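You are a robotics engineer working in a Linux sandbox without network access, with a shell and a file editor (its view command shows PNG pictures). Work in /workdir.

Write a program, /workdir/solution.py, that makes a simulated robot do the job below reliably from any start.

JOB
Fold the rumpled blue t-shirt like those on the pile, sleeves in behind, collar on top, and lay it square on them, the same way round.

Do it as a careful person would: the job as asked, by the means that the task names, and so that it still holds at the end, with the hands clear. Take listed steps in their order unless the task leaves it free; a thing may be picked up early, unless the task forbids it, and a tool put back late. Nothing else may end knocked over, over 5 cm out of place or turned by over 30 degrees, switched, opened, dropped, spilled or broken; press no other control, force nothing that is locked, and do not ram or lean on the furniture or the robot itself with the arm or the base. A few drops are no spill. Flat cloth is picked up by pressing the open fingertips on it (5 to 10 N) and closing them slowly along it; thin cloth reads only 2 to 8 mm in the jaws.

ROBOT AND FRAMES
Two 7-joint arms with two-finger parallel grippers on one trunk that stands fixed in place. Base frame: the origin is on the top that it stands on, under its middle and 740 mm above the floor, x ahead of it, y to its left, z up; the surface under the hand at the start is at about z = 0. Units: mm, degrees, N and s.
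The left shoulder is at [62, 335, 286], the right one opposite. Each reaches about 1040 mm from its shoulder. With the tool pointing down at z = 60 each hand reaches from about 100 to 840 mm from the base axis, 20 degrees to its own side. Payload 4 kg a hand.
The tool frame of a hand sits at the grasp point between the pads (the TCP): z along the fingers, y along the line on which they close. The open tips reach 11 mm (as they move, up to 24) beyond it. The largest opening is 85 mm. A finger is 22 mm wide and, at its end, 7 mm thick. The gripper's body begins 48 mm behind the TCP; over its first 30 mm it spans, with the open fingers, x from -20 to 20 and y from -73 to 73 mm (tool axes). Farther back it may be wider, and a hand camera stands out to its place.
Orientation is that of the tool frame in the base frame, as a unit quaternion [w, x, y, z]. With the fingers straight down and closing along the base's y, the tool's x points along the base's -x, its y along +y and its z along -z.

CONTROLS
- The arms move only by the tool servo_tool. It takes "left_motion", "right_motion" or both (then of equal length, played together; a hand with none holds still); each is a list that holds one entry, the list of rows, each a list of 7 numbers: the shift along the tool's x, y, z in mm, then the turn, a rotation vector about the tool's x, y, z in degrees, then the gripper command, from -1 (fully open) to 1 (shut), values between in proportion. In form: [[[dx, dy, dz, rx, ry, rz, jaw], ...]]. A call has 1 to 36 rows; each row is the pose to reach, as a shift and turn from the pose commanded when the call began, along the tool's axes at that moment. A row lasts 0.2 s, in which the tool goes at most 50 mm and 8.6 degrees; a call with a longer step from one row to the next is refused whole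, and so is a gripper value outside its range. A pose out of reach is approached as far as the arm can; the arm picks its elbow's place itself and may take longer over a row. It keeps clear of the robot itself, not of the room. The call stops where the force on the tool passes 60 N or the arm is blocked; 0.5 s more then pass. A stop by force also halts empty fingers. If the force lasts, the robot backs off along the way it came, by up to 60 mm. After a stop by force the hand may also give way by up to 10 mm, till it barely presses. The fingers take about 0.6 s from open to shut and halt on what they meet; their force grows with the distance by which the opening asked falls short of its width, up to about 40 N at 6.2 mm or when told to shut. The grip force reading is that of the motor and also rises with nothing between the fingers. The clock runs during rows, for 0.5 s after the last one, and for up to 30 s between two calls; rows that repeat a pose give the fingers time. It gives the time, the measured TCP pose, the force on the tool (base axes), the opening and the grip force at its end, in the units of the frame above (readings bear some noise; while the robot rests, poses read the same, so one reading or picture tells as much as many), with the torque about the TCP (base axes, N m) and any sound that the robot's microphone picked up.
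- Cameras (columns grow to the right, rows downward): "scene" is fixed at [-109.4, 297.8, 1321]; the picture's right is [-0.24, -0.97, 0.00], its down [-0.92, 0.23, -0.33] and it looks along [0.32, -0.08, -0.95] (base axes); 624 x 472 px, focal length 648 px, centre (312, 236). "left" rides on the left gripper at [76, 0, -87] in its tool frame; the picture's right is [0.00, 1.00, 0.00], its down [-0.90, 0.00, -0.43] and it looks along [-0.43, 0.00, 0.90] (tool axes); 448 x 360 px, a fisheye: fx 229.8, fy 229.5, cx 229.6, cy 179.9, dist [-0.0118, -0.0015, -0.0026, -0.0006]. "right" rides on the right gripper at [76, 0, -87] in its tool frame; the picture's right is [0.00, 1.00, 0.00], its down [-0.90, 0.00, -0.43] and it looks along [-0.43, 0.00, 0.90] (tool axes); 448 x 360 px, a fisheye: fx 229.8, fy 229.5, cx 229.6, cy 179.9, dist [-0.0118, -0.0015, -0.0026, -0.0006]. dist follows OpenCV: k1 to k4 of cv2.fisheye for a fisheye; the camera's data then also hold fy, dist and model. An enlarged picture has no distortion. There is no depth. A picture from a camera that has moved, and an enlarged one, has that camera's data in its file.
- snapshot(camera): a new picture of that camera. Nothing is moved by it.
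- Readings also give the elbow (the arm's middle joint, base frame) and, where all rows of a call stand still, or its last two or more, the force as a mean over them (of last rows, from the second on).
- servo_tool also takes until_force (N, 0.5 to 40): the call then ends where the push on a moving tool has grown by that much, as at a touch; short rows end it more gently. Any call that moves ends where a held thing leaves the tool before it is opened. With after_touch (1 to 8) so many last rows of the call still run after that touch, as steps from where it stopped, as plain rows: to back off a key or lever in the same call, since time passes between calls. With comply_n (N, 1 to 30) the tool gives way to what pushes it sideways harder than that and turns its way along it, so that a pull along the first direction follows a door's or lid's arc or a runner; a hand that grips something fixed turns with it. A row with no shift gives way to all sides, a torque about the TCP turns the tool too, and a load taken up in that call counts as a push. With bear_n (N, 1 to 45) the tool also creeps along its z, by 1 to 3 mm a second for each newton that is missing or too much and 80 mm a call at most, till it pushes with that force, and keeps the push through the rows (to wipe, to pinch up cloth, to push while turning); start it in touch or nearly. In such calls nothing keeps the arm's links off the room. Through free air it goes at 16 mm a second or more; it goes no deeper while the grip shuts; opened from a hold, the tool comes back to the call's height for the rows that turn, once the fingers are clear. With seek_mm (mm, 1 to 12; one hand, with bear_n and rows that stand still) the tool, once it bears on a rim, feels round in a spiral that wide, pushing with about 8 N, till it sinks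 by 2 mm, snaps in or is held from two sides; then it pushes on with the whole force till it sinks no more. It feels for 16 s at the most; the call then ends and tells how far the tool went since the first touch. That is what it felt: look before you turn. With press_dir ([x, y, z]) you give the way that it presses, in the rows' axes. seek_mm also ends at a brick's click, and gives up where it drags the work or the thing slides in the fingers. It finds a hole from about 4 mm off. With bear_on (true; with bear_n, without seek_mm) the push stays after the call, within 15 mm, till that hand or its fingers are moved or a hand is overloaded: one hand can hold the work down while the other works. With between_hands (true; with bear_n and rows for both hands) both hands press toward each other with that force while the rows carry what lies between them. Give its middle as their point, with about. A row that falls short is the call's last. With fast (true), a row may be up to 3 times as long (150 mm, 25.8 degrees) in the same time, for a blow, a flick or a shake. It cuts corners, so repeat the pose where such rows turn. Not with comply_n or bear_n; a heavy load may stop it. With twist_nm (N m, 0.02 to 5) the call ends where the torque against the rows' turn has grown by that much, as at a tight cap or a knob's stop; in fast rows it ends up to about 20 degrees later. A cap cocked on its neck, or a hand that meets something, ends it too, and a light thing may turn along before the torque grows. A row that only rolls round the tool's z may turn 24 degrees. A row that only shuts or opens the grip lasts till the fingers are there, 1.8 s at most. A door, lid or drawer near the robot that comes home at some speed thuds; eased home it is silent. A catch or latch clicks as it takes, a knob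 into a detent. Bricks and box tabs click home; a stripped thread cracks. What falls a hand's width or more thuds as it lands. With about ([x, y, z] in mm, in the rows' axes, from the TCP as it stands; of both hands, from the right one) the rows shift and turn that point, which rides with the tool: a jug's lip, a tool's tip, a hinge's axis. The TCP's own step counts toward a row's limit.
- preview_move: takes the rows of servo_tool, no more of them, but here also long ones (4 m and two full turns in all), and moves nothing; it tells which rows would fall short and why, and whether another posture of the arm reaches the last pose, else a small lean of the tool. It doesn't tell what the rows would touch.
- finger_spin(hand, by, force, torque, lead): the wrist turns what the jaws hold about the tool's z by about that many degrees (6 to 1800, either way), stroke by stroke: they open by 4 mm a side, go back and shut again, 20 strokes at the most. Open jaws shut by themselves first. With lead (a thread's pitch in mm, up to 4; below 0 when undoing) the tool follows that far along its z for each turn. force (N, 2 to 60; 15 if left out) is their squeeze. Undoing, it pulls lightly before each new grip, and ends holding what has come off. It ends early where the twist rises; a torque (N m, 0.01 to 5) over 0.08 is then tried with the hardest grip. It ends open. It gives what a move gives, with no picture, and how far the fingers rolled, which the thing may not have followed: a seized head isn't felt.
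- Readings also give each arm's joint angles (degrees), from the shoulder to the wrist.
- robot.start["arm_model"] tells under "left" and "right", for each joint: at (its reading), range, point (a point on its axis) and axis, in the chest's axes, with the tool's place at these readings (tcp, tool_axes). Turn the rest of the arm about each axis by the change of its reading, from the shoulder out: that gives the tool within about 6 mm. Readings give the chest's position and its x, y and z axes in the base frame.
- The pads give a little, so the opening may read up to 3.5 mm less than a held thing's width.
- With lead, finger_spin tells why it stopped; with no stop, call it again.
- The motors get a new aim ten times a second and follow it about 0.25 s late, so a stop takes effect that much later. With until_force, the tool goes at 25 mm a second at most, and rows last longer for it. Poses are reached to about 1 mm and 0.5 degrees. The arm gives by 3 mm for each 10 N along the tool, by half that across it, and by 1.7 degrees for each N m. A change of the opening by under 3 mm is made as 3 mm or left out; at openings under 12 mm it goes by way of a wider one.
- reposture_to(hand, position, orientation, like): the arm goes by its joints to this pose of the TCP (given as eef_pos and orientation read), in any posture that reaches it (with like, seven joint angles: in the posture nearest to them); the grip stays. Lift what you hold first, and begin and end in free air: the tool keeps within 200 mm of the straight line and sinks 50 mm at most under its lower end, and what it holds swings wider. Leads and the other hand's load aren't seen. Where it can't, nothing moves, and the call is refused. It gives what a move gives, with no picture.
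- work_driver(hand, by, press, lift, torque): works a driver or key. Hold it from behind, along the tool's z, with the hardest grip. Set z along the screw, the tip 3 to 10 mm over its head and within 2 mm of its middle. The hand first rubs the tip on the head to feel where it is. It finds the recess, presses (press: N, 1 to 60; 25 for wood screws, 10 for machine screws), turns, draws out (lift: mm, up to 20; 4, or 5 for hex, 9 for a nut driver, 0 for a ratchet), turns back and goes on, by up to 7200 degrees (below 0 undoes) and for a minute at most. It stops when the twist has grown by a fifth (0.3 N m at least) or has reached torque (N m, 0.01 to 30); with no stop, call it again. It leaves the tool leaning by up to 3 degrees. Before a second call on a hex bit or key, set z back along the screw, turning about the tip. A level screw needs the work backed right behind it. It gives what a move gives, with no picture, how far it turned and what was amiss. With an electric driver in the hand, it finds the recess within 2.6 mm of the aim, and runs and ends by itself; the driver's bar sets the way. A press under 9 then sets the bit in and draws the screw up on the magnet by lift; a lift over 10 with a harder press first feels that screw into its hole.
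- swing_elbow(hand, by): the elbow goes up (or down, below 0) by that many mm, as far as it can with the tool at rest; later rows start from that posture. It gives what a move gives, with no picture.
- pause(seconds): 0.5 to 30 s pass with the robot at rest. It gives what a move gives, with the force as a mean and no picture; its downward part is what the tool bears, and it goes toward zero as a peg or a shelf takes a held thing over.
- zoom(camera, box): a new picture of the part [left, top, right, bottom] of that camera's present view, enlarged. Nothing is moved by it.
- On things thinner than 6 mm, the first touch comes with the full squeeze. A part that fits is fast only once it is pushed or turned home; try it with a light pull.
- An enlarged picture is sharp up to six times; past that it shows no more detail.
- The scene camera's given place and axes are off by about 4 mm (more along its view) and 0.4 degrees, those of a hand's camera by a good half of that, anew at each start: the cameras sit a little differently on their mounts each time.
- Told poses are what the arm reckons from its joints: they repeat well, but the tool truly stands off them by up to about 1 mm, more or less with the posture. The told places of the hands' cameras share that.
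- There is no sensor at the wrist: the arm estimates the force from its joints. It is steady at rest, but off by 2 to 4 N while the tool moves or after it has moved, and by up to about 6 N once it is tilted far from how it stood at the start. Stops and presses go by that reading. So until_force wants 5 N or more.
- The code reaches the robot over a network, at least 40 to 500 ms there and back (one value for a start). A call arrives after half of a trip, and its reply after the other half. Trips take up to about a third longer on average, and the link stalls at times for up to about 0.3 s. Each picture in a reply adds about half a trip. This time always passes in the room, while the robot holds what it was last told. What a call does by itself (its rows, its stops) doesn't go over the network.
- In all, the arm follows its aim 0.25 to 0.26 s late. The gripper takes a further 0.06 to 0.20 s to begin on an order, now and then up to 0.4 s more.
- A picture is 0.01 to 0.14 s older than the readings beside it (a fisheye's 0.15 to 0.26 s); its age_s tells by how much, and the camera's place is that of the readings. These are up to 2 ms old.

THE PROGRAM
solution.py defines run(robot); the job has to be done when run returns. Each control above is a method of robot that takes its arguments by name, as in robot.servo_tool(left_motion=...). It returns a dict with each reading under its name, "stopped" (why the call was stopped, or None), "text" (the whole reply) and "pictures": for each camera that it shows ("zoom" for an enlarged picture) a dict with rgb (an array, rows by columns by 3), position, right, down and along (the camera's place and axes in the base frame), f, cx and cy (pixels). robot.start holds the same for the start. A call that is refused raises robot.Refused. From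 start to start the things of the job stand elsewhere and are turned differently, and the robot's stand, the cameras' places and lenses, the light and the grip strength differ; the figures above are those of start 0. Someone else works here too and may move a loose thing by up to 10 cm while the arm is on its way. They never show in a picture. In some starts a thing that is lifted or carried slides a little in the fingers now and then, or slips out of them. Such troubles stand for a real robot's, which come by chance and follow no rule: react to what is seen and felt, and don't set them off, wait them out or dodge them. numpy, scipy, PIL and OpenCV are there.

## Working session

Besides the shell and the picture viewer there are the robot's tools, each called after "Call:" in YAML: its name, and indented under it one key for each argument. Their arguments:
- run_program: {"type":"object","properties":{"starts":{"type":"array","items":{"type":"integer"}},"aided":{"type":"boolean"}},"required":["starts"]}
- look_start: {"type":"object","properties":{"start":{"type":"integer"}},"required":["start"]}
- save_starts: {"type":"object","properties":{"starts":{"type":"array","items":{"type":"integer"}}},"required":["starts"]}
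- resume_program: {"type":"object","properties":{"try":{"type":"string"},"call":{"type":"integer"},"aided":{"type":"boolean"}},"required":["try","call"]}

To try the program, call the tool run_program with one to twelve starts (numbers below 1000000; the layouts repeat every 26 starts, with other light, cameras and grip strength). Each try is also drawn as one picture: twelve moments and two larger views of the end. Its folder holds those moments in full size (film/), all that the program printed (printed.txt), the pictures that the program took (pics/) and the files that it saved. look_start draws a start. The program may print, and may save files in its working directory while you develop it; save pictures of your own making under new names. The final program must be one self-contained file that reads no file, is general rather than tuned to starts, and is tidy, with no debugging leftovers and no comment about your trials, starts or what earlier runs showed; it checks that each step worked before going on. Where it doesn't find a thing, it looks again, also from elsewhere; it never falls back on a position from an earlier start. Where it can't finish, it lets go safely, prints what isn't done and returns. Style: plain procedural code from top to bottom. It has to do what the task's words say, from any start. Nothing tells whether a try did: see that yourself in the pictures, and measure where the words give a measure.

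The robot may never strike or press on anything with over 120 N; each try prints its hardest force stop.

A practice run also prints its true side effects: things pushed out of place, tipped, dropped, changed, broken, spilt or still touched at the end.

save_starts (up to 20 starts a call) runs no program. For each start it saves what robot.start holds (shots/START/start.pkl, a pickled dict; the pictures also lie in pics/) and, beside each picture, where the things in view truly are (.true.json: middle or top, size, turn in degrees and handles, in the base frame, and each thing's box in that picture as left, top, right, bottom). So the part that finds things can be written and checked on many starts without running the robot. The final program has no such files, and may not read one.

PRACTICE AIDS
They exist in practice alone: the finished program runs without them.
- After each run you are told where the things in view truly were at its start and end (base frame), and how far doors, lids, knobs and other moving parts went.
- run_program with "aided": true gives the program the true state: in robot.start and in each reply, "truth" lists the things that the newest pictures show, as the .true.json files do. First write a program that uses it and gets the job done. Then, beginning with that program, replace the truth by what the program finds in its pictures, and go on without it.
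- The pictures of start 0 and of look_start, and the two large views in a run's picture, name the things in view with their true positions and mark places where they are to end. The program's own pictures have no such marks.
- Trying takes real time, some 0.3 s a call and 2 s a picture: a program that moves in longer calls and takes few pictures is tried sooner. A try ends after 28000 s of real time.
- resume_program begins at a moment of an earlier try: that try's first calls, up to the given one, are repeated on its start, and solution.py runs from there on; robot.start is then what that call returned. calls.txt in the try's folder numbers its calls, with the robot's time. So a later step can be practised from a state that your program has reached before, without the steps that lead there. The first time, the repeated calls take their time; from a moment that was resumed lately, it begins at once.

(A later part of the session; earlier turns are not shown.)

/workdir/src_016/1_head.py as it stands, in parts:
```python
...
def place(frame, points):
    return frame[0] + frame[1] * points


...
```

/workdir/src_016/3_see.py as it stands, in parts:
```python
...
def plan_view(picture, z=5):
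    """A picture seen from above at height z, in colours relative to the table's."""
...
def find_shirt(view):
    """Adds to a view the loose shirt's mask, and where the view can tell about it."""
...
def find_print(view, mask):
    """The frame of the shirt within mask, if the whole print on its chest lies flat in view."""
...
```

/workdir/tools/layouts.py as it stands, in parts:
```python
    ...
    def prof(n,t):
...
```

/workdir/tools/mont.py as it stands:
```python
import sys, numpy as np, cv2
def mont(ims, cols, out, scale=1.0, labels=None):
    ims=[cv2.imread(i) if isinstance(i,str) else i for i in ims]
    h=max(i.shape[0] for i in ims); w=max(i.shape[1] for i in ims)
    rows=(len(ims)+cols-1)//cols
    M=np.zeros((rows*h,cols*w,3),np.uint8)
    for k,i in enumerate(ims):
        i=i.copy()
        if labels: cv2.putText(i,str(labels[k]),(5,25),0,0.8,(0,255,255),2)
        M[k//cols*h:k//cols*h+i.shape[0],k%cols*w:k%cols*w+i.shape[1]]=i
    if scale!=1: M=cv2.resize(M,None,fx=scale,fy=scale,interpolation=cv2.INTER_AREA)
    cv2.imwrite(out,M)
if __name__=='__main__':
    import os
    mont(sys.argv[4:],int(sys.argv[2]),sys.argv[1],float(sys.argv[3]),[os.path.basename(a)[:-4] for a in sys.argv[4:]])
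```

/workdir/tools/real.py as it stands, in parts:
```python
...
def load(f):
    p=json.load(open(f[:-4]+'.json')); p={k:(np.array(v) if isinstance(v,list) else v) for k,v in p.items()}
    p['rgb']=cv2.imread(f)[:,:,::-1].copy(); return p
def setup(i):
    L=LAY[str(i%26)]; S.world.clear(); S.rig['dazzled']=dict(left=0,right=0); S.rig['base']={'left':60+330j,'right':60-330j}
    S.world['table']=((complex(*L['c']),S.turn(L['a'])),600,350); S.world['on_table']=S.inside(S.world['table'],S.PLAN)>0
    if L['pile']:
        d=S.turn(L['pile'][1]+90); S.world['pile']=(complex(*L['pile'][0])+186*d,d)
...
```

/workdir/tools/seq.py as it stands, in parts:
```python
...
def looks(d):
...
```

View /workdir/view/a.png

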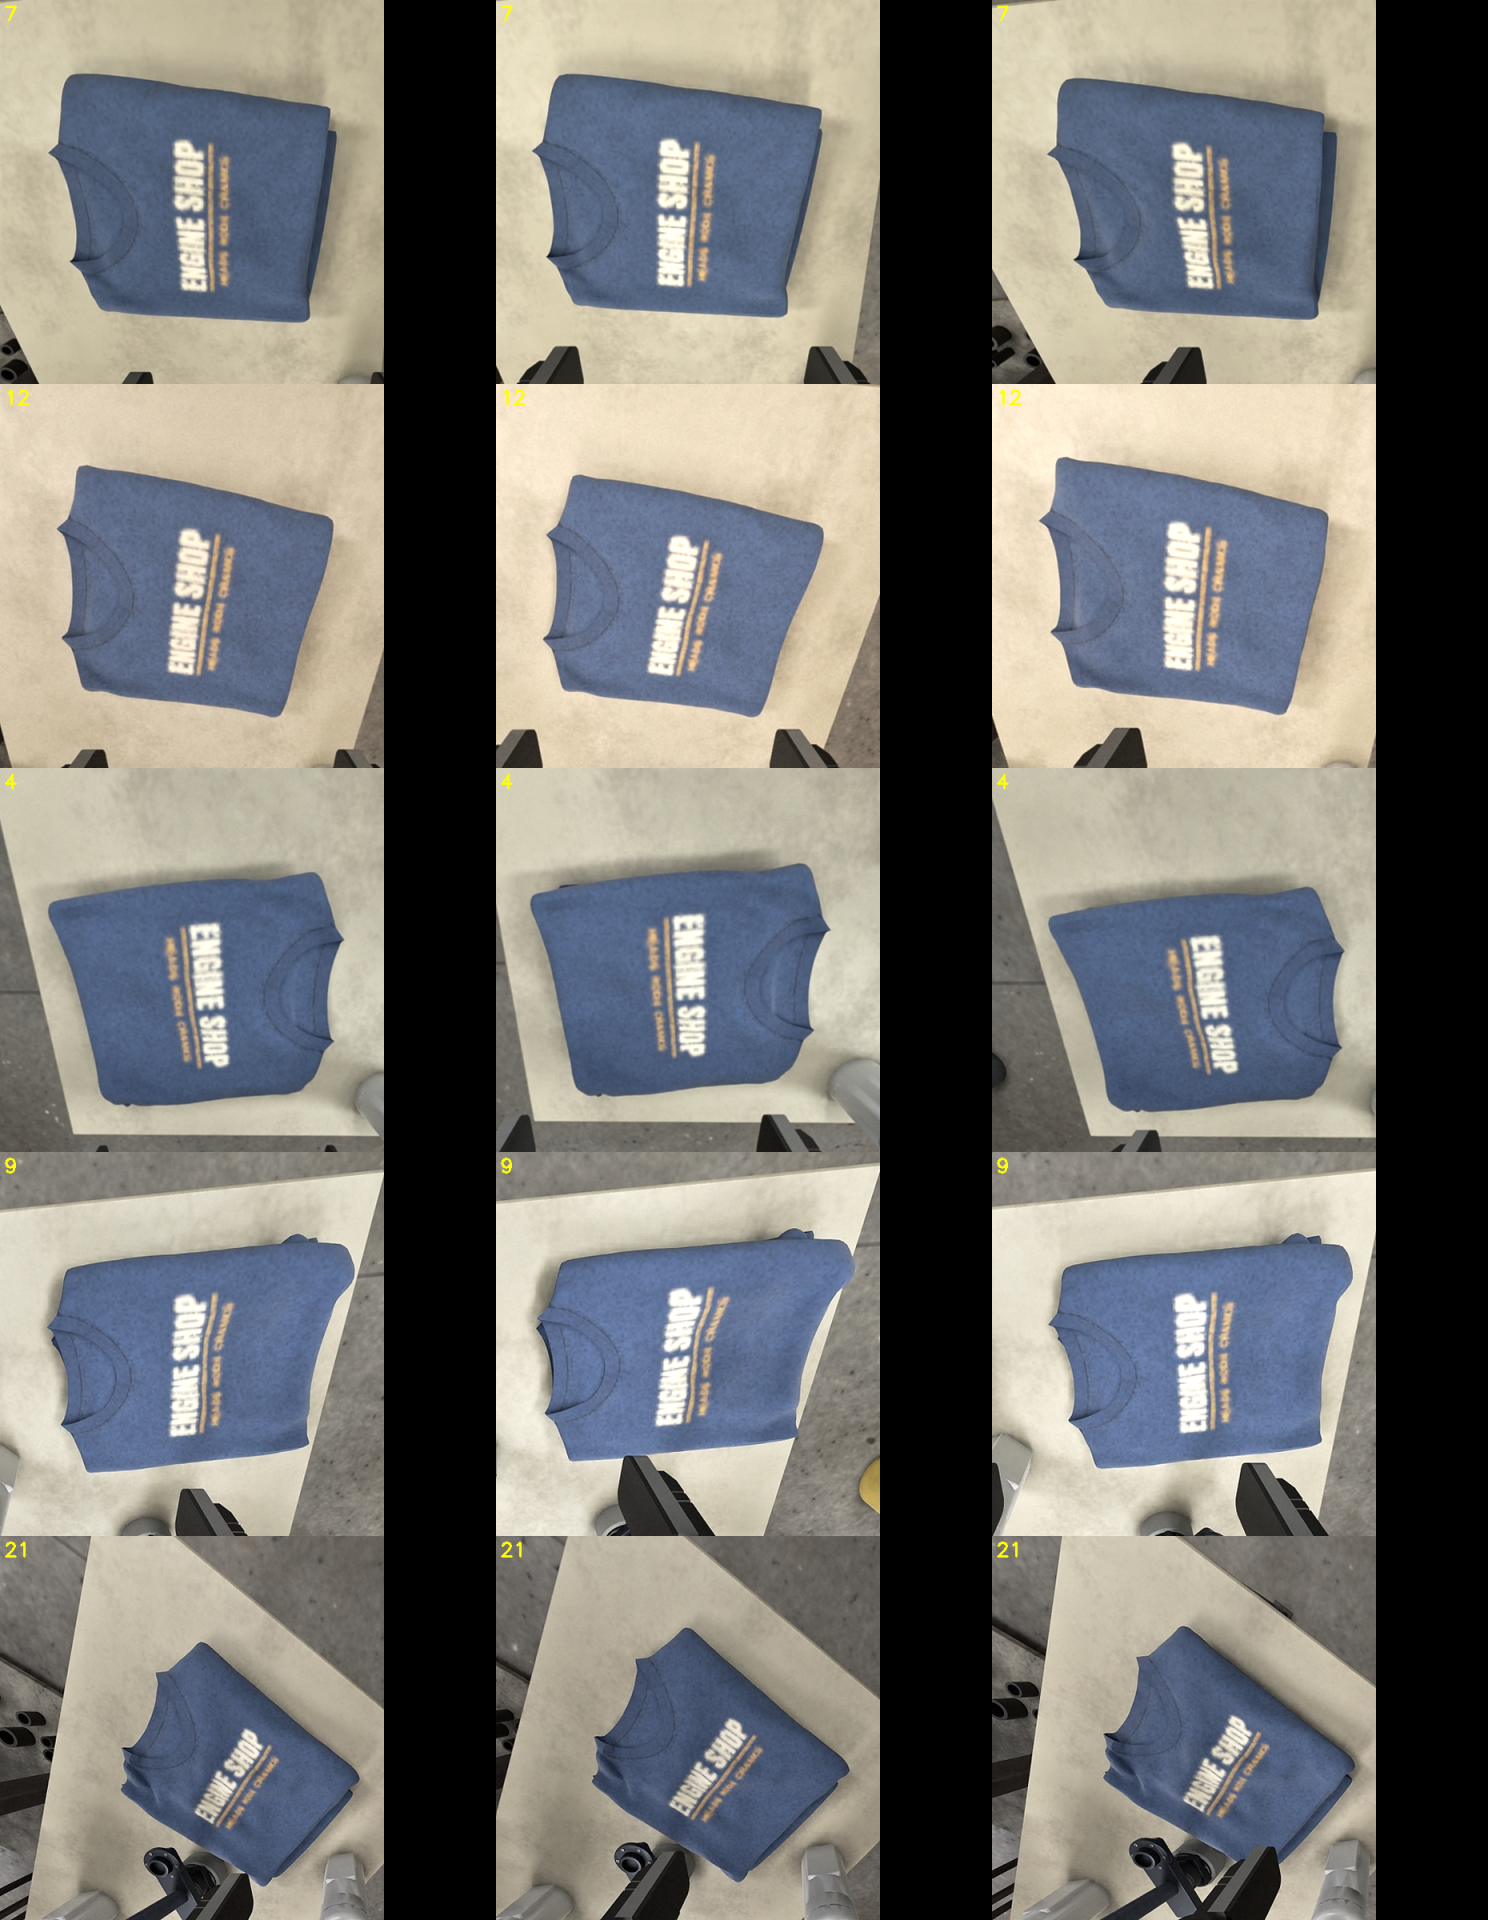

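```bash
cd /workdir; OMP_NUM_THREADS=1 python3 tools/plans.py 6 20 1 12; cat tools/mock.py
```

```text
6 1.8
20 1.3
1 1.4
12 1.9
# rough stand-in for the robot: single-layer cloth without self contact, kinematic arms, flat rendering
import sys,os,pickle,json,time,numpy as np,cv2,mujoco
sys.path[:0]=['/workdir/tools','/workdir']
from scipy.spatial.transform import Rotation as Rot
from cloth import pattern
from kin import Arm
from geo import project
H=('left','right'); LAY=json.load(open('/workdir/tools/layouts.json')); LAY['10']['c']=[290,-180]
for i,p in {0:[[-200,-200],-135],3:[[-195,-205],-140],9:[[-260,-215],-135],14:[[-220,-200],-130],21:[[-200,200],-45],24:[[-200,190],-50],5:[[145,-620],-90],23:[[90,-600],-92]}.items():
    if not LAY[str(i)]['pile']: LAY[str(i)]['pile']=p
if os.path.exists('/workdir/tools/piles.json'):
    for i,p in json.load(open('/workdir/tools/piles.json')).items(): LAY[i]['pile']=p
def bench(i):
    i%=26; L=LAY[str(i)]; n=np.exp(1j*np.radians(180 if i in(2,4,10,17) else -45 if i in(0,3,9,14) else 0 if i in(5,15,23) else -135 if i in(21,24) else 45))
    return (complex(*L['c'])+n*(768+365j),n),400,415
def inb(b,p):
    q=(p-b[0][0])/b[0][1]; return np.minimum(b[1]-abs(q.real),b[2]-abs(q.imag))
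def seg(a,b,c,d):
    t=np.linspace(0,1,9)[:,None]; return np.linalg.norm((a+t*(b-a))[:,None]-(c+t*(d-c))[None],axis=-1).min()
class Refused(Exception): pass
class Robot:
    Refused=Refused
    def __init__(s,i,young=1.2e4):
        s.start=pickle.load(open(f'/workdir/shots/{i%26}/start.pkl','rb')); s.r=dict(s.start); s.L=L=LAY[str(i%26)]; s.rng=np.random.default_rng(i); s.film=[]; s.warn=[]; s.b=bench(i)
        s.P,s.T=pattern(33); n=s.n=len(s.P); pc,py=L['pile']; s.pc=complex(*pc); s.pd=np.exp(1j*np.radians(py+90)); s.tc=complex(*L['c']); s.td=np.exp(1j*np.radians(L['a']))
        q=(s.P[:,0]+1j*(s.P[:,1]-330))*np.exp(2j*np.pi*s.rng.random())+complex(*L['heap'])
        bodies=''.join(f'<body name="b{k}" pos="{q[k].real/1e3} {q[k].imag/1e3} 0.05"><joint type="slide" axis="1 0 0"/><joint type="slide" axis="0 1 0"/><joint type="slide" axis="0 0 1"/><geom size="0.004" mass="{0.16/n}" contype="0" conaffinity="1" friction="0.6" solref="0.01 1"/></body>' for k in range(n))
        s.m=m=mujoco.MjModel.from_xml_string(f'''<mujoco><size memory="60M"/><option timestep="0.005" solver="CG" iterations="30" tolerance="1e-5" jacobian="sparse"/>
<worldbody><geom type="plane" size="3 3 .1" friction="0.6" conaffinity="0"/><geom type="box" size=".186 .143 .039" pos="{pc[0]/1e3} {pc[1]/1e3} 0" euler="0 0 {py+90}" friction="0.6" conaffinity="0"/>{bodies}</worldbody>
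<deformable><flex name="c" dim="2" radius="0.002" body="{' '.join(f'b{k}' for k in range(n))}" vertex="{' '.join(['0']*3*n)}" element="{' '.join(map(str,s.T.ravel()))}"><contact contype="0" conaffinity="0" selfcollide="none" internal="false"/>
<elasticity young="{young}" poisson="0" thickness="0.006" elastic2d="bend"/></flex></deformable><equality><flex flex="c" solref="0.01 1" solimp="0.97 0.99 0.001"/></equality></mujoco>''')
        s.d=mujoco.MjData(m); m.dof_damping[:]=0.16/n*4; s.x0=np.c_[q.real,q.imag,q.real*0+50]; s.pins={h:{} for h in H}; s.layer=np.zeros(n); s.clock=0; s.M0=m.dof_M0.copy()
        s.arm={h:Arm(s.start,h) for h in H}; s.q={h:np.array(s.start[h+'_joint angles'],float) for h in H}; s.gap={h:85 for h in H}
        s.pose={h:(np.array(s.r[h+'_eef_pos'],float),Rot.from_quat(np.roll(s.r[h+'_orientation'],-1))) for h in H}
        k=int(np.argmin(np.linalg.norm(s.P-[s.rng.normal()*50,330+s.rng.normal()*50],axis=1))); s.pins['left']={k:np.zeros(3)}; s.mass(); hp=np.array(L['heap'],float)
        for z,tt,j in((550,2,0),(550,1,0),(250,1.2,25),(130,.6,25),(20,.6,0)): s.step({'left':np.r_[hp+s.rng.normal(size=2)*j,z]},tt)
        s.pins['left']={}; s.mass(); s.step({},0.6); x=s.X(); s.d.qpos[:]+=np.tile(np.r_[hp-(x[:,:2].max(0)+x[:,:2].min(0))/2,0],n)/1e3; s.heap=True
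    def X(s): return s.x0+s.d.qpos.reshape(-1,3)*1e3
    def mass(s):
        s.m.dof_M0[:]=s.M0; s.m.dof_armature[:]=0
        for h in H:
            for k in s.pins[h]: s.m.dof_M0[3*k:3*k+3]=100; s.m.dof_armature[3*k:3*k+3]=100
    def floor(s,p):
        q=(p[...,0]+1j*p[...,1]-s.pc)/s.pd; return 39.*((abs(q.real)<186)&(abs(q.imag)<143))
    def step(s,tips,T):
        N=int(round(T/0.005)); x=s.X(); idx=[];v=[]
        for h,p in tips.items():
            for k,o in s.pins[h].items(): idx.append(k); v.append((p+o-x[k])/1e3/T)
        if idx: s.frozen=False
        if getattr(s,'frozen',0): return
        if not idx and abs(s.d.qvel).max()<0.01 and s.clock: return
        for j in range(N):
            if idx: s.d.qvel.reshape(-1,3)[idx]=v
            mujoco.mj_step(s.m,s.d)
        s.clock+=1; x=s.X(); h=x[:,2]-s.floor(x); s.layer=np.where(h>14,s.clock+h/50,s.layer)
    def tip(s,h): return s.pose[h][0]+s.pose[h][1].apply([0,0,24])
    def grip(s,h,g):
        if g>1 and s.pins[h]:
            s.pins[h]={}; s.mass()
            if getattr(s,'taut',None) is not None and not any(s.pins.values()) and os.environ.get('IDEAL'):
                a,b=[complex(*s.tip(k)[:2]) for k in H]; mid=(a+b)/2; u=(a-b)/abs(a-b); n=1j*u*np.sign(((s.taut-mid)/(1j*u)).real)
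                sg=1 if s.rng.random()<.7 else -1; import solution; sg=1 if solution.world.get('sleeve_hand')=='left' else -1; Q=(s.P[:,0]*(1 if s.rng.random()<.5 else -1)+1j*s.P[:,1]-(-349+189j))/(.784+.621j); z=mid+sg*u*(379-Q.real)+n*(abs(Q.imag)-80)
                x=np.c_[z.real,z.imag,z.real*0]; x[:,2]=s.floor(x)+5; s.d.qpos[:]=((x-s.x0)/1e3).ravel(); s.d.qvel[:]=0; s.layer=s.clock+(Q.imag>0)*1.; s.frozen=True
            if not any(s.pins.values()): s.taut=None
        if g<1<s.gap[h]:
            p=s.tip(h); x=s.X(); e=s.pose[h][1].inv().apply(x-p); dist=np.hypot(e[:,0],e[:,1]*0.7); ok=np.where((dist<27)&(abs(x[:,2]-p[2])<(90 if s.heap else 30)))[0]
            if len(ok):
                if s.heap: ok=[ok[np.argmax(s.layer[ok])]]; s.heap=False
                pick=[]
                for k in sorted(ok,key=lambda k:dist[k]):
                    if all(np.linalg.norm(s.P[k]-s.P[j])>70 for j in pick): pick.append(k)
                s.pins[h]={k:np.r_[(x[k]-p)[:2],0] for k in pick}; s.mass(); s.say('grip',h,[s.P[k].round().tolist() for k in pick])
        s.gap[h]=g
    def say(s,*a): print('   MOCK',*a,file=open('log.txt','a'))
    def check(s,hs):
        W={}; pts={}
        for h in H:
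            if h in hs:
                s.q[h],e=s.arm[h].ik(s.pose[h][0],s.pose[h][1].as_matrix(),s.q[h],it=12,margin=1); W['ik '+h]=(-e*300,-8)
            p,R,P,A=s.arm[h].fk(s.q[h]); pts[h]=[P[1],P[3],P[5],s.tip(h)]
            W['mast '+h]=(min(seg(a,b,np.array([25,0,0.]),np.array([-238,0,1000.])) for a,b in zip(pts[h],pts[h][1:])),72)
            e=s.pose[h][0]+s.pose[h][1].apply([[0,45,0],[0,-45,0],[0,70,-65],[0,-70,-65],[98,25,-87],[98,-25,-87],[-45,0,-130],[45,0,-130]]); W['bench '+h]=(-np.minimum(inb(s.b,e@[1,1j,0]),160-e[:,2]).max(),8)
        W['arms']=(min(seg(a,b,c,d) for a,b in zip(pts['left'],pts['left'][1:]) for c,d in zip(pts['right'],pts['right'][1:])),108)
        x=s.X(); q=(x[:,0]+1j*x[:,1]-s.tc)/s.td; W['off table']=(-(((abs(q.real)>600)|(abs(q.imag)>350))&(x[:,2]<15)).mean()*100,-12)
        W['cloth on bench']=(-np.where(x[:,2]<180,inb(s.b,x@[1,1j,0]),-99).max(),-15); W['cloth over things']=(-np.where(x[:,2]<420,inb(s.b,x@[1,1j,0]),-99).max(),-70)
        for k,(v,lim) in W.items():
            if v<lim: s.w[k]=min(s.w.get(k,1e9),round(v))
    def reply(s,dt,stopped=None):
        s.r['t']=round(s.r['t']+dt,1); s.r['stopped']=stopped; s.r['text']=''
        for h in H:
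            s.r[h+'_eef_pos']=s.pose[h][0].tolist(); s.r[h+'_orientation']=np.roll(s.pose[h][1].as_quat(),1).tolist(); s.r[h+'_joint angles']=s.q[h].tolist()
            s.r[h+'_opening']=5.0 if s.pins[h] else round(s.gap[h],1)
        return dict(s.r)
    def servo_tool(s,fast=False,bear_n=None,until_force=None,**kw):
        rows={h:np.array(kw[h+'_motion'][0]) for h in H if h+'_motion' in kw}; k=3 if fast else 1; s.w={}; stopped=None
        assert not(fast and bear_n) and len({len(r) for r in rows.values()})==1
        for h,r in rows.items():
            assert 0<len(r)<=36 and np.isfinite(r).all(); a=np.vstack([np.zeros(7),r]); R=Rot.from_rotvec(a[:,3:6],degrees=True)
            if np.linalg.norm(np.diff(a[:,:3],axis=0),axis=1).max()>50*k or np.degrees((R[:-1].inv()*R[1:]).magnitude()).max()>8.6*k: s.say('STEP TOO LONG'); raise Refused('step')
        if bear_n:
            for h in rows: p=s.tip(h); s.pose[h][0][2]+=s.floor(p)+3-p[2]
        p0=dict(s.pose)
        for i in range(len(r)):
            for h in rows: s.pose[h]=(p0[h][0]+p0[h][1].apply(rows[h][i,:3]),p0[h][1]*Rot.from_rotvec(rows[h][i,3:6],degrees=True))
            s.step({h:s.tip(h) for h in H},0.2)
            for h in rows: s.grip(h,(1-rows[h][i,6])*42.5)
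            s.check(rows)
            if all(s.pins.values()):
                x=s.X(); e=max(np.linalg.norm(x[a]-x[b])-np.linalg.norm(s.P[a]-s.P[b]) for a in s.pins['left'] for b in s.pins['right'])
                if e>0 and until_force: stopped='touch'; break
                if e>25: s.w['overstretch']=round(e)
        s.step({h:s.tip(h) for h in H},0.6)
        if until_force and np.linalg.norm(s.tip('left')-s.tip('right'))>570: s.taut=complex(*(s.tip('left')+s.tip('right'))[:2])/2
        if s.w: s.say('WARN',s.w); s.warn.append(s.w)
        return s.reply(0.2*(i+1)+0.8+(1.8 if bear_n else 0),stopped)
    def pause(s,seconds): s.step({h:s.tip(h) for h in H},seconds); return s.reply(seconds)
    def reposture_to(s,hand,position,orientation,like=None):
        s.pose[hand]=(np.array(position),Rot.from_quat(np.roll(orientation,-1))); s.q[hand]=s.arm[hand].ik(position,s.pose[hand][1].as_matrix(),like)[0]; return s.reply(8)
    def render(s,p,shape):
        c,r=np.meshgrid(np.arange(shape[1])-p['cx'],np.arange(shape[0])-p['cy']); rr=np.hypot(c,r)/p['f']+1e-9
        th=rr*(1+0.0135*rr*rr) if 'model' in p else np.arctan(rr); k=np.sin(th)/rr/p['f']
        D=(c*k)[...,None]*p['right']+(r*k)[...,None]*p['down']+np.cos(th)[...,None]*p['along']
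        def hit(z): t=(z-p['position'][2])/np.minimum(D[...,2],-1e-3); return complex(*p['position'][:2])+t*(D[...,0]+1j*D[...,1])
        im=np.full((*shape,3),(110,105,100),np.uint8); g=hit(0); q=(g-s.tc)/s.td; im[(abs(q.real)<600)&(abs(q.imag)<350)]=(200,195,170)
        for b in(0,-70,60+330j,60-330j): im[abs(g-b)<46]=(60,62,70) if abs(b)<100 else (225,225,225)
        for z in(5,20,35):
            q=(hit(z)-s.pc)/s.pd-186; a=abs(q.imag); im[(q.real>-372)&(a<143)&(q.real<-np.where(a<73,25*(1-(a/73)**2),.473*(a-73)))]=(75,100,155) if z>30 else (50,65,110)
        im[(abs(q.real+185)<20)&(a<100)]=(225,220,215); im[(abs(q.real+228)<10)&(a<100)]=(150,125,105)
        d=inb(s.b,hit(160)); im[d>0]=(140,140,145); im[(d>0)&(inb((s.b[0],400,315),hit(160))>0)]=(205,170,120)
        x=s.X(); uv=project(p,x); L=s.layer[s.T].mean(1)
        for t in s.T[np.argsort(L)]:
            if abs(uv[t]).max()>1500 or np.ptp(uv[t],axis=0).max()>200: continue
            nrm=np.cross(x[t[1]]-x[t[0]],x[t[2]]-x[t[0]]); up=nrm@(p['position']-x[t[0]])>0; m=s.P[t].mean(0); sh=0.7+0.3*abs(nrm[2])/np.linalg.norm(nrm)
            col=np.array((70,90,140) if up else (60,85,130))*sh
            cv2.fillConvexPoly(im,np.int32(uv[t]*16),col.tolist(),8,4)
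            if up and abs(m[0])<130 and 120<m[1]<250:
                A=cv2.getAffineTransform(np.float32(s.P[t]),np.float32(uv[t]))
                for y0,y1,c in((156,196,(225,220,215)),(201,207,(190,150,100)),(216,230,(150,125,105))):
                    ar,pl=cv2.intersectConvexConvex(np.float32(s.P[t]),np.float32([[-99,y0],[99,y0],[99,y1],[-99,y1]]))
                    if ar>0: cv2.fillConvexPoly(im,np.int32((pl[:,0]@A[:,:2].T+A[:,2])*16),c,8,4)
        return im
    def zoom(s,camera,box): pass
    def snapshot(s,camera):
        if camera=='scene':
            p=dict(position=np.array([200,-100,3000.]),right=np.array([0,-1.,0]),down=np.array([-1.,0,0]),along=np.array([0,0,-1.]),f=600,cx=150,cy=140); im=p['rgb']=s.render(p,(280,300)); im=im[:,:,::-1].copy()
            for h in H: cv2.polylines(im,[np.int32(project(p,np.array([[60,330 if h=='left' else -330,0],s.tip(h)])))],False,(0,0,255) if s.pins[h] else (0,200,0))
            s.film.append(im)
        else:
            x,R=s.pose[camera]; p=dict(s.start['pictures'][camera],position=x+R.apply([76,0,-87]),right=R.apply([0,1,0]),down=R.apply([-.9027,0,-.4302]),along=R.apply([-.4302,0,.9027])); p['rgb']=s.render(p,(360,448))
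        s.reply(0.3); return {'pictures':{camera:p}}
def one(i):
    import importlib,solution; importlib.reload(solution); d=f'/tmp/mock/{i}'; os.makedirs(d,exist_ok=True); os.chdir(d); open('log.txt','w'); t=time.time()
    def variants(robot): solution.V.update(tol=25,skew=7)
    def cap(name):
        if name=='redo' or solution.rig['reading']['t']>float(os.environ.get('CAP',500)): raise TimeoutError('CAP')
    solution.variants=variants; solution.cap=cap
    r=Robot(i); solution.run(r); r.snapshot('scene')
    from mont import mont
    mont(r.film,8,'film.png'); x=r.X(); q=(x[:,0]+1j*x[:,1]-r.pc)/r.pd; W={}
    for w in r.warn:
        for k,v in w.items(): W[k]=min(W.get(k,1e9),v)
    L=open('log.txt').read()
    return f"{i} t={r.r['t']} real={time.time()-t:.0f} along {q.real.min()+186:.0f} {q.real.max()-186:.0f} across {q.imag.min()+143:.0f} {q.imag.max()-143:.0f} spread {L.count('spread')} flat {L.count('lay flat')} L1 {L.count('length fold')} L2 {L.count('side fold')} trouble {L.count('TROUBLE')} {W}"
if __name__=='__main__':
    from multiprocessing import Pool
    with Pool(2) as p:
        for r in p.imap(one,[int(a) for a in sys.argv[1:]]): print(r,flush=True)
```

View /workdir/view/a.png

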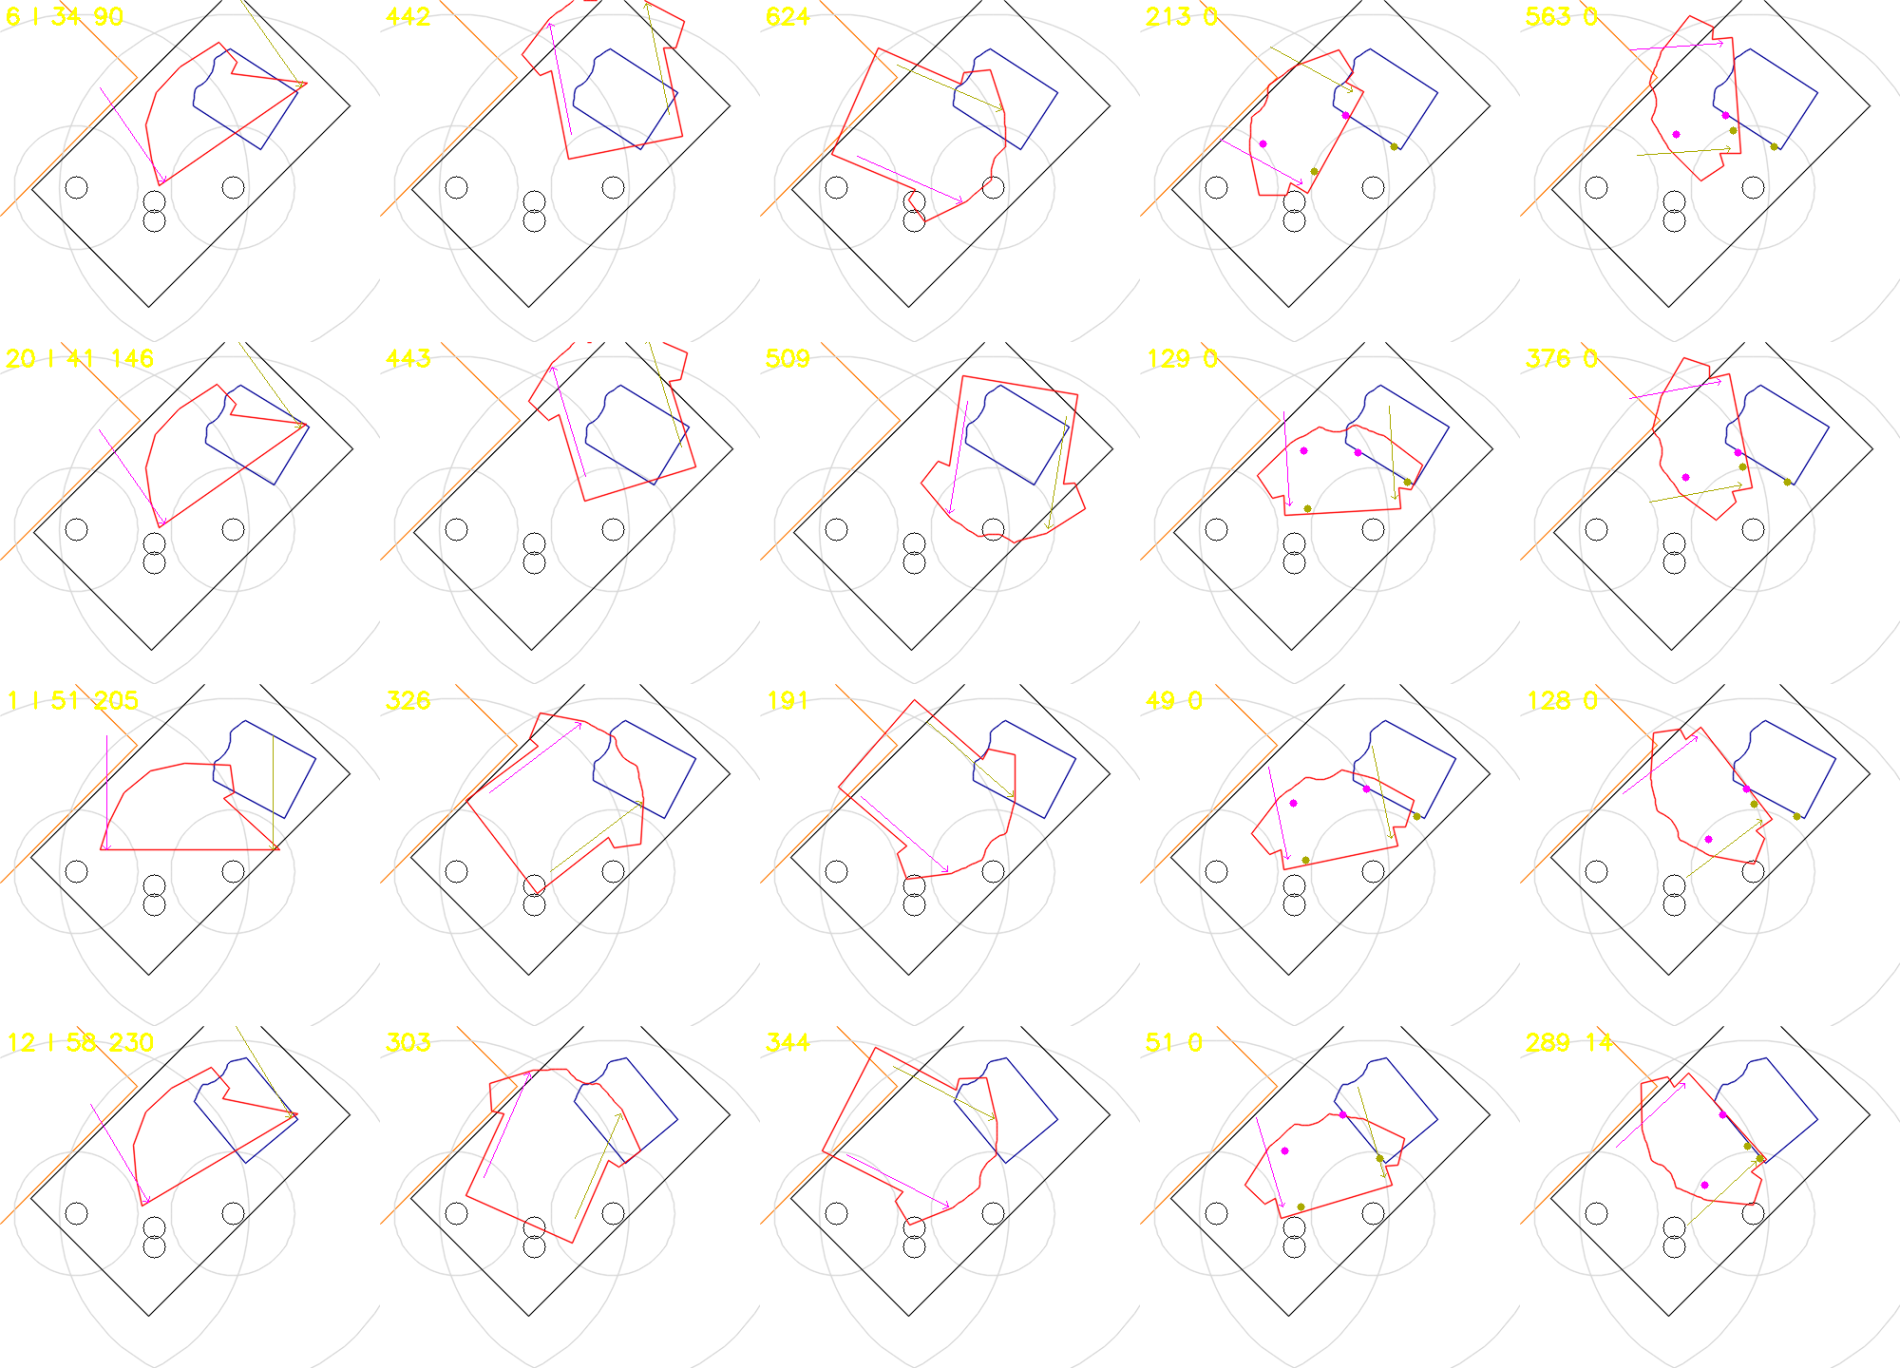

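```bash
cd /workdir; cat tools/real.py tools/prints2.py; cat > /tmp/t.py <<'EOF'
import sys; sys.path[:0]=['/workdir/tools']
from fin import *
from scipy import ndimage
ims=[];lab=[]; prof=[]
for i in '7 12 4 9 21'.split():
    d=f'/workdir/runs/016_start{i}'; Ls=looks(d); f=[x for x in Ls if x[1]=='side'][-1][0]; setup(int(i)); v=S.find_shirt(S.plan_view(load(f))); fr=S.find_print(v,v['shirt'])
    P=S.place(fr,-np.arange(140,260,1.)[:,None]+1j*np.arange(120,-121,-1.)); ix=(P-S.CORNER)/S.CELL
    r,b=[ndimage.map_coordinates(v[c],[ix.real,ix.imag],order=1) for c in('red','blue')]
    ims.append(cv2.resize(np.clip(np.dstack([b,(r+b)/2,r])*180,0,255).astype(np.uint8),None,fx=2.5,fy=2.5)); lab.append(i); prof.append((r[:,35:-35].mean(1),b[:,35:-35].mean(1),r[20:50].mean(0),r[62:68].mean(0),r[78:92].mean(0)))
mont(ims,3,'/workdir/view/a.png',1,lab)
np.set_printoptions(linewidth=200,precision=2)
for k in(0,1): print(dict(zip(range(140,260,3),np.mean([p[k] for p in prof],0)[::3].round(2).tolist())))
for k in(2,3,4): print(dict(zip(range(120,-121,-6),np.mean([p[k] for p in prof],0)[::6].round(2).tolist())))
EOF
python3 /tmp/t.py
```

```text
# run the program's perception on saved pictures
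import sys,json,glob,os,numpy as np,cv2
sys.path[:0]=['/workdir/tools','/workdir']
import solution as S
from mont import mont
LAY=json.load(open('/workdir/tools/layouts.json')); LAY['10']['c']=[290,-180]
for i,p in json.load(open('/workdir/tools/piles.json')).items(): LAY[i]['pile']=p
OUT=[]
S.log=lambda *a: OUT.append(' '.join(map(str,a)))
def load(f):
    p=json.load(open(f[:-4]+'.json')); p={k:(np.array(v) if isinstance(v,list) else v) for k,v in p.items()}
    p['rgb']=cv2.imread(f)[:,:,::-1].copy(); return p
def setup(i):
    L=LAY[str(i%26)]; S.world.clear(); S.rig['dazzled']=dict(left=0,right=0); S.rig['base']={'left':60+330j,'right':60-330j}
    S.world['table']=((complex(*L['c']),S.turn(L['a'])),600,350); S.world['on_table']=S.inside(S.world['table'],S.PLAN)>0
    if L['pile']:
        d=S.turn(L['pile'][1]+90); S.world['pile']=(complex(*L['pile'][0])+186*d,d)
def planrgb(p,z=5):
    c,r,seen=S.pixels(p,S.PLAN,z); im=cv2.remap(p['rgb'],c,r,cv2.INTER_LINEAR)[:,:,::-1].copy(); im[~seen]//=3; return im
def px(pts):
    q=(np.asarray(pts)-S.CORNER)/S.CELL; return np.int32(np.stack([q.imag,q.real],-1)*16)
def line(im,pts,col,closed=False): cv2.polylines(im,[px(pts)],closed,col,1,cv2.LINE_AA,4)
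def crop(im,c,h=170):
    q=(c-S.CORNER)/S.CELL; return cv2.getRectSubPix(im,(2*h,2*h),(q.imag,q.real))[::-1,::-1].copy()
def outline(im,m,col):
    cs,_=cv2.findContours(m.astype(np.uint8),cv2.RETR_LIST,cv2.CHAIN_APPROX_NONE); cv2.drawContours(im,cs,-1,col,1)
if __name__=='__main__':
    ims=[];lab=[]
    for f in sys.argv[1:]:
        i=int(f.split('start')[1].split('/')[0]); setup(i); p=load(f); v=S.find_shirt(S.plan_view(p)); im=planrgb(p); OUT.clear()
        outline(im,v['shirt'],(0,255,0)); outline(im,v['print'],(0,0,255))
        ok=S.find_yoke(v)[0]; fr,ed=S.V['last']
        for e in ed: line(im,e,(0,255,255))
        print(i,OUT,ok is not None,fr and S.face_up(v,fr),fr and S.lengths(v,fr))
        ims.append(crop(im,S.PLAN[v['shirt']].mean())); lab.append(i)
    mont([cv2.resize(i,None,fx=1,fy=1,interpolation=cv2.INTER_CUBIC) for i in ims],4,'/workdir/view/a.png',1.0,lab)
import sys; sys.path[:0]=['/workdir/tools']
from looks import *
ims=[];lab=[]
for f,i in json.load(open('/workdir/tools/prints.json')):
    setup(i); p=load(f); v=S.find_shirt(S.plan_view(p)); OUT.clear()
    y,_=S.find_yoke(v); fr=S.find_print(v,v["shirt"])
    print(i,os.path.basename(f)[:3],[o for o in OUT if o.startswith('print')], y and fr and (S.ri(S.local(y,fr[0])),round(S.bearing(fr[1]/y[1]),1)), 'yoke' if y else '', 'print' if fr else '')
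    c=S.PLAN[v['print']&v['shirt']].mean(); w=(y or fr or (0,1))[1]
    g=c+w*(-np.arange(-70,70,.7)[:,None]+1j*np.arange(-140,140,.7)*-1)
    cc,r,_=S.pixels(p,g,5); im=cv2.remap(p['rgb'],cc,r,cv2.INTER_CUBIC)[:,:,::-1].copy()
    m=cv2.cvtColor((S.sample(S.V['white'],g)*255).astype(np.uint8),cv2.COLOR_GRAY2BGR) if 'white' in S.V else im
    ims.append(np.vstack([im,m])); lab.append(f'{i}.{os.path.basename(f)[:3]}')
mont(ims,8,'/workdir/view/a.png',0.6,lab)
{140: 0.4399999976158142, 143: 0.4399999976158142, 146: 0.4399999976158142, 149: 0.4399999976158142, 152: 0.47999998927116394, 155: 0.6100000143051147, 158: 0.8399999737739563, 161: 1.0299999713897705, 164: 1.100000023841858, 167: 1.100000023841858, 170: 1.0800000429153442, 173: 1.090000033378601, 176: 1.1100000143051147, 179: 1.100000023841858, 182: 1.090000033378601, 185: 1.100000023841858, 188: 1.1100000143051147, 191: 1.0800000429153442, 194: 0.9300000071525574, 197: 0.7099999785423279, 200: 0.6800000071525574, 203: 0.8500000238418579, 206: 0.8700000047683716, 209: 0.6700000166893005, 212: 0.5199999809265137, 215: 0.5600000023841858, 218: 0.7200000286102295, 221: 0.8500000238418579, 224: 0.8899999856948853, 227: 0.8100000023841858, 230: 0.6299999952316284, 233: 0.5, 236: 0.44999998807907104, 239: 0.4399999976158142, 242: 0.4399999976158142, 245: 0.4399999976158142, 248: 0.4399999976158142, 251: 0.4399999976158142, 254: 0.4399999976158142, 257: 0.4399999976158142}
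{140: 0.7799999713897705, 143: 0.7699999809265137, 146: 0.7699999809265137, 149: 0.7699999809265137, 152: 0.7799999713897705, 155: 0.8500000238418579, 158: 1.0099999904632568, 161: 1.149999976158142, 164: 1.190000057220459, 167: 1.1799999475479126, 170: 1.1699999570846558, 173: 1.1799999475479126, 176: 1.190000057220459, 179: 1.190000057220459, 182: 1.1799999475479126, 185: 1.190000057220459, 188: 1.2000000476837158, 191: 1.190000057220459, 194: 1.0700000524520874, 197: 0.8600000143051147, 200: 0.75, 203: 0.8100000023841858, 206: 0.8299999833106995, 209: 0.75, 212: 0.7200000286102295, 215: 0.7400000095367432, 218: 0.7699999809265137, 221: 0.7900000214576721, 224: 0.800000011920929, 227: 0.7900000214576721, 230: 0.7599999904632568, 233: 0.75, 236: 0.7599999904632568, 239: 0.7799999713897705, 242: 0.7799999713897705, 245: 0.7799999713897705, 248: 0.7799999713897705, 251: 0.7799999713897705, 254: 0.7799999713897705, 257: 0.7799999713897705}
{120: 0.4300000071525574, 114: 0.4300000071525574, 108: 0.44999998807907104, 102: 0.7799999713897705, 96: 1.1699999570846558, 90: 1.0499999523162842, 84: 1.0, 78: 1.1799999475479126, 72: 1.1699999570846558, 66: 1.149999976158142, 60: 1.100000023841858, 54: 1.149999976158142, 48: 1.1399999856948853, 42: 1.090000033378601, 36: 1.159999966621399, 30: 1.1299999952316284, 24: 1.1799999475479126, 18: 1.159999966621399, 12: 1.1399999856948853, 6: 1.1299999952316284, 0: 1.1399999856948853, -6: 0.8799999952316284, -12: 0.5099999904632568, -18: 0.7099999785423279, -24: 1.1200000047683716, -30: 1.159999966621399, -36: 1.0499999523162842, -42: 1.1399999856948853, -48: 1.1299999952316284, -54: 1.1799999475479126, -60: 1.1100000143051147, -66: 1.1799999475479126, -72: 1.149999976158142, -78: 1.149999976158142, -84: 1.149999976158142, -90: 1.159999966621399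, -96: 1.0199999809265137, -102: 0.7300000190734863, -108: 0.47999998927116394, -114: 0.4699999988079071, -120: 0.4699999988079071}
{120: 0.4300000071525574, 114: 0.4099999964237213, 108: 0.4300000071525574, 102: 0.5600000023841858, 96: 0.7799999713897705, 90: 0.8299999833106995, 84: 0.8100000023841858, 78: 0.8199999928474426, 72: 0.8600000143051147, 66: 0.8799999952316284, 60: 0.8600000143051147, 54: 0.8399999737739563, 48: 0.8399999737739563, 42: 0.8500000238418579, 36: 0.8600000143051147, 30: 0.8500000238418579, 24: 0.8299999833106995, 18: 0.8700000047683716, 12: 0.8799999952316284, 6: 0.8600000143051147, 0: 0.8299999833106995, -6: 0.8600000143051147, -12: 0.8399999737739563, -18: 0.8600000143051147, -24: 0.8700000047683716, -30: 0.8399999737739563, -36: 0.8299999833106995, -42: 0.8500000238418579, -48: 0.8500000238418579, -54: 0.8999999761581421, -60: 0.8700000047683716, -66: 0.8500000238418579, -72: 0.8799999952316284, -78: 0.8600000143051147, -84: 0.8600000143051147, -90: 0.8600000143051147, -96: 0.8500000238418579, -102: 0.6499999761581421, -108: 0.4699999988079071, -114: 0.46000000834465027, -120: 0.4699999988079071}
{120: 0.4300000071525574, 114: 0.41999998688697815, 108: 0.41999998688697815, 102: 0.41999998688697815, 96: 0.4399999976158142, 90: 0.6200000047683716, 84: 0.7900000214576721, 78: 0.8700000047683716, 72: 0.8199999928474426, 66: 0.7799999713897705, 60: 0.7599999904632568, 54: 0.8100000023841858, 48: 0.8100000023841858, 42: 0.8299999833106995, 36: 0.6600000262260437, 30: 0.5400000214576721, 24: 0.7699999809265137, 18: 0.8199999928474426, 12: 0.8299999833106995, 6: 0.8399999737739563, 0: 0.8299999833106995, -6: 0.8100000023841858, -12: 0.7900000214576721, -18: 0.5799999833106995, -24: 0.6399999856948853, -30: 0.7799999713897705, -36: 0.8299999833106995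, -42: 0.8399999737739563, -48: 0.8100000023841858, -54: 0.8199999928474426, -60: 0.8100000023841858, -66: 0.8500000238418579, -72: 0.8399999737739563, -78: 0.8100000023841858, -84: 0.8299999833106995, -90: 0.6299999952316284, -96: 0.46000000834465027, -102: 0.46000000834465027, -108: 0.46000000834465027, -114: 0.46000000834465027, -120: 0.46000000834465027}
```

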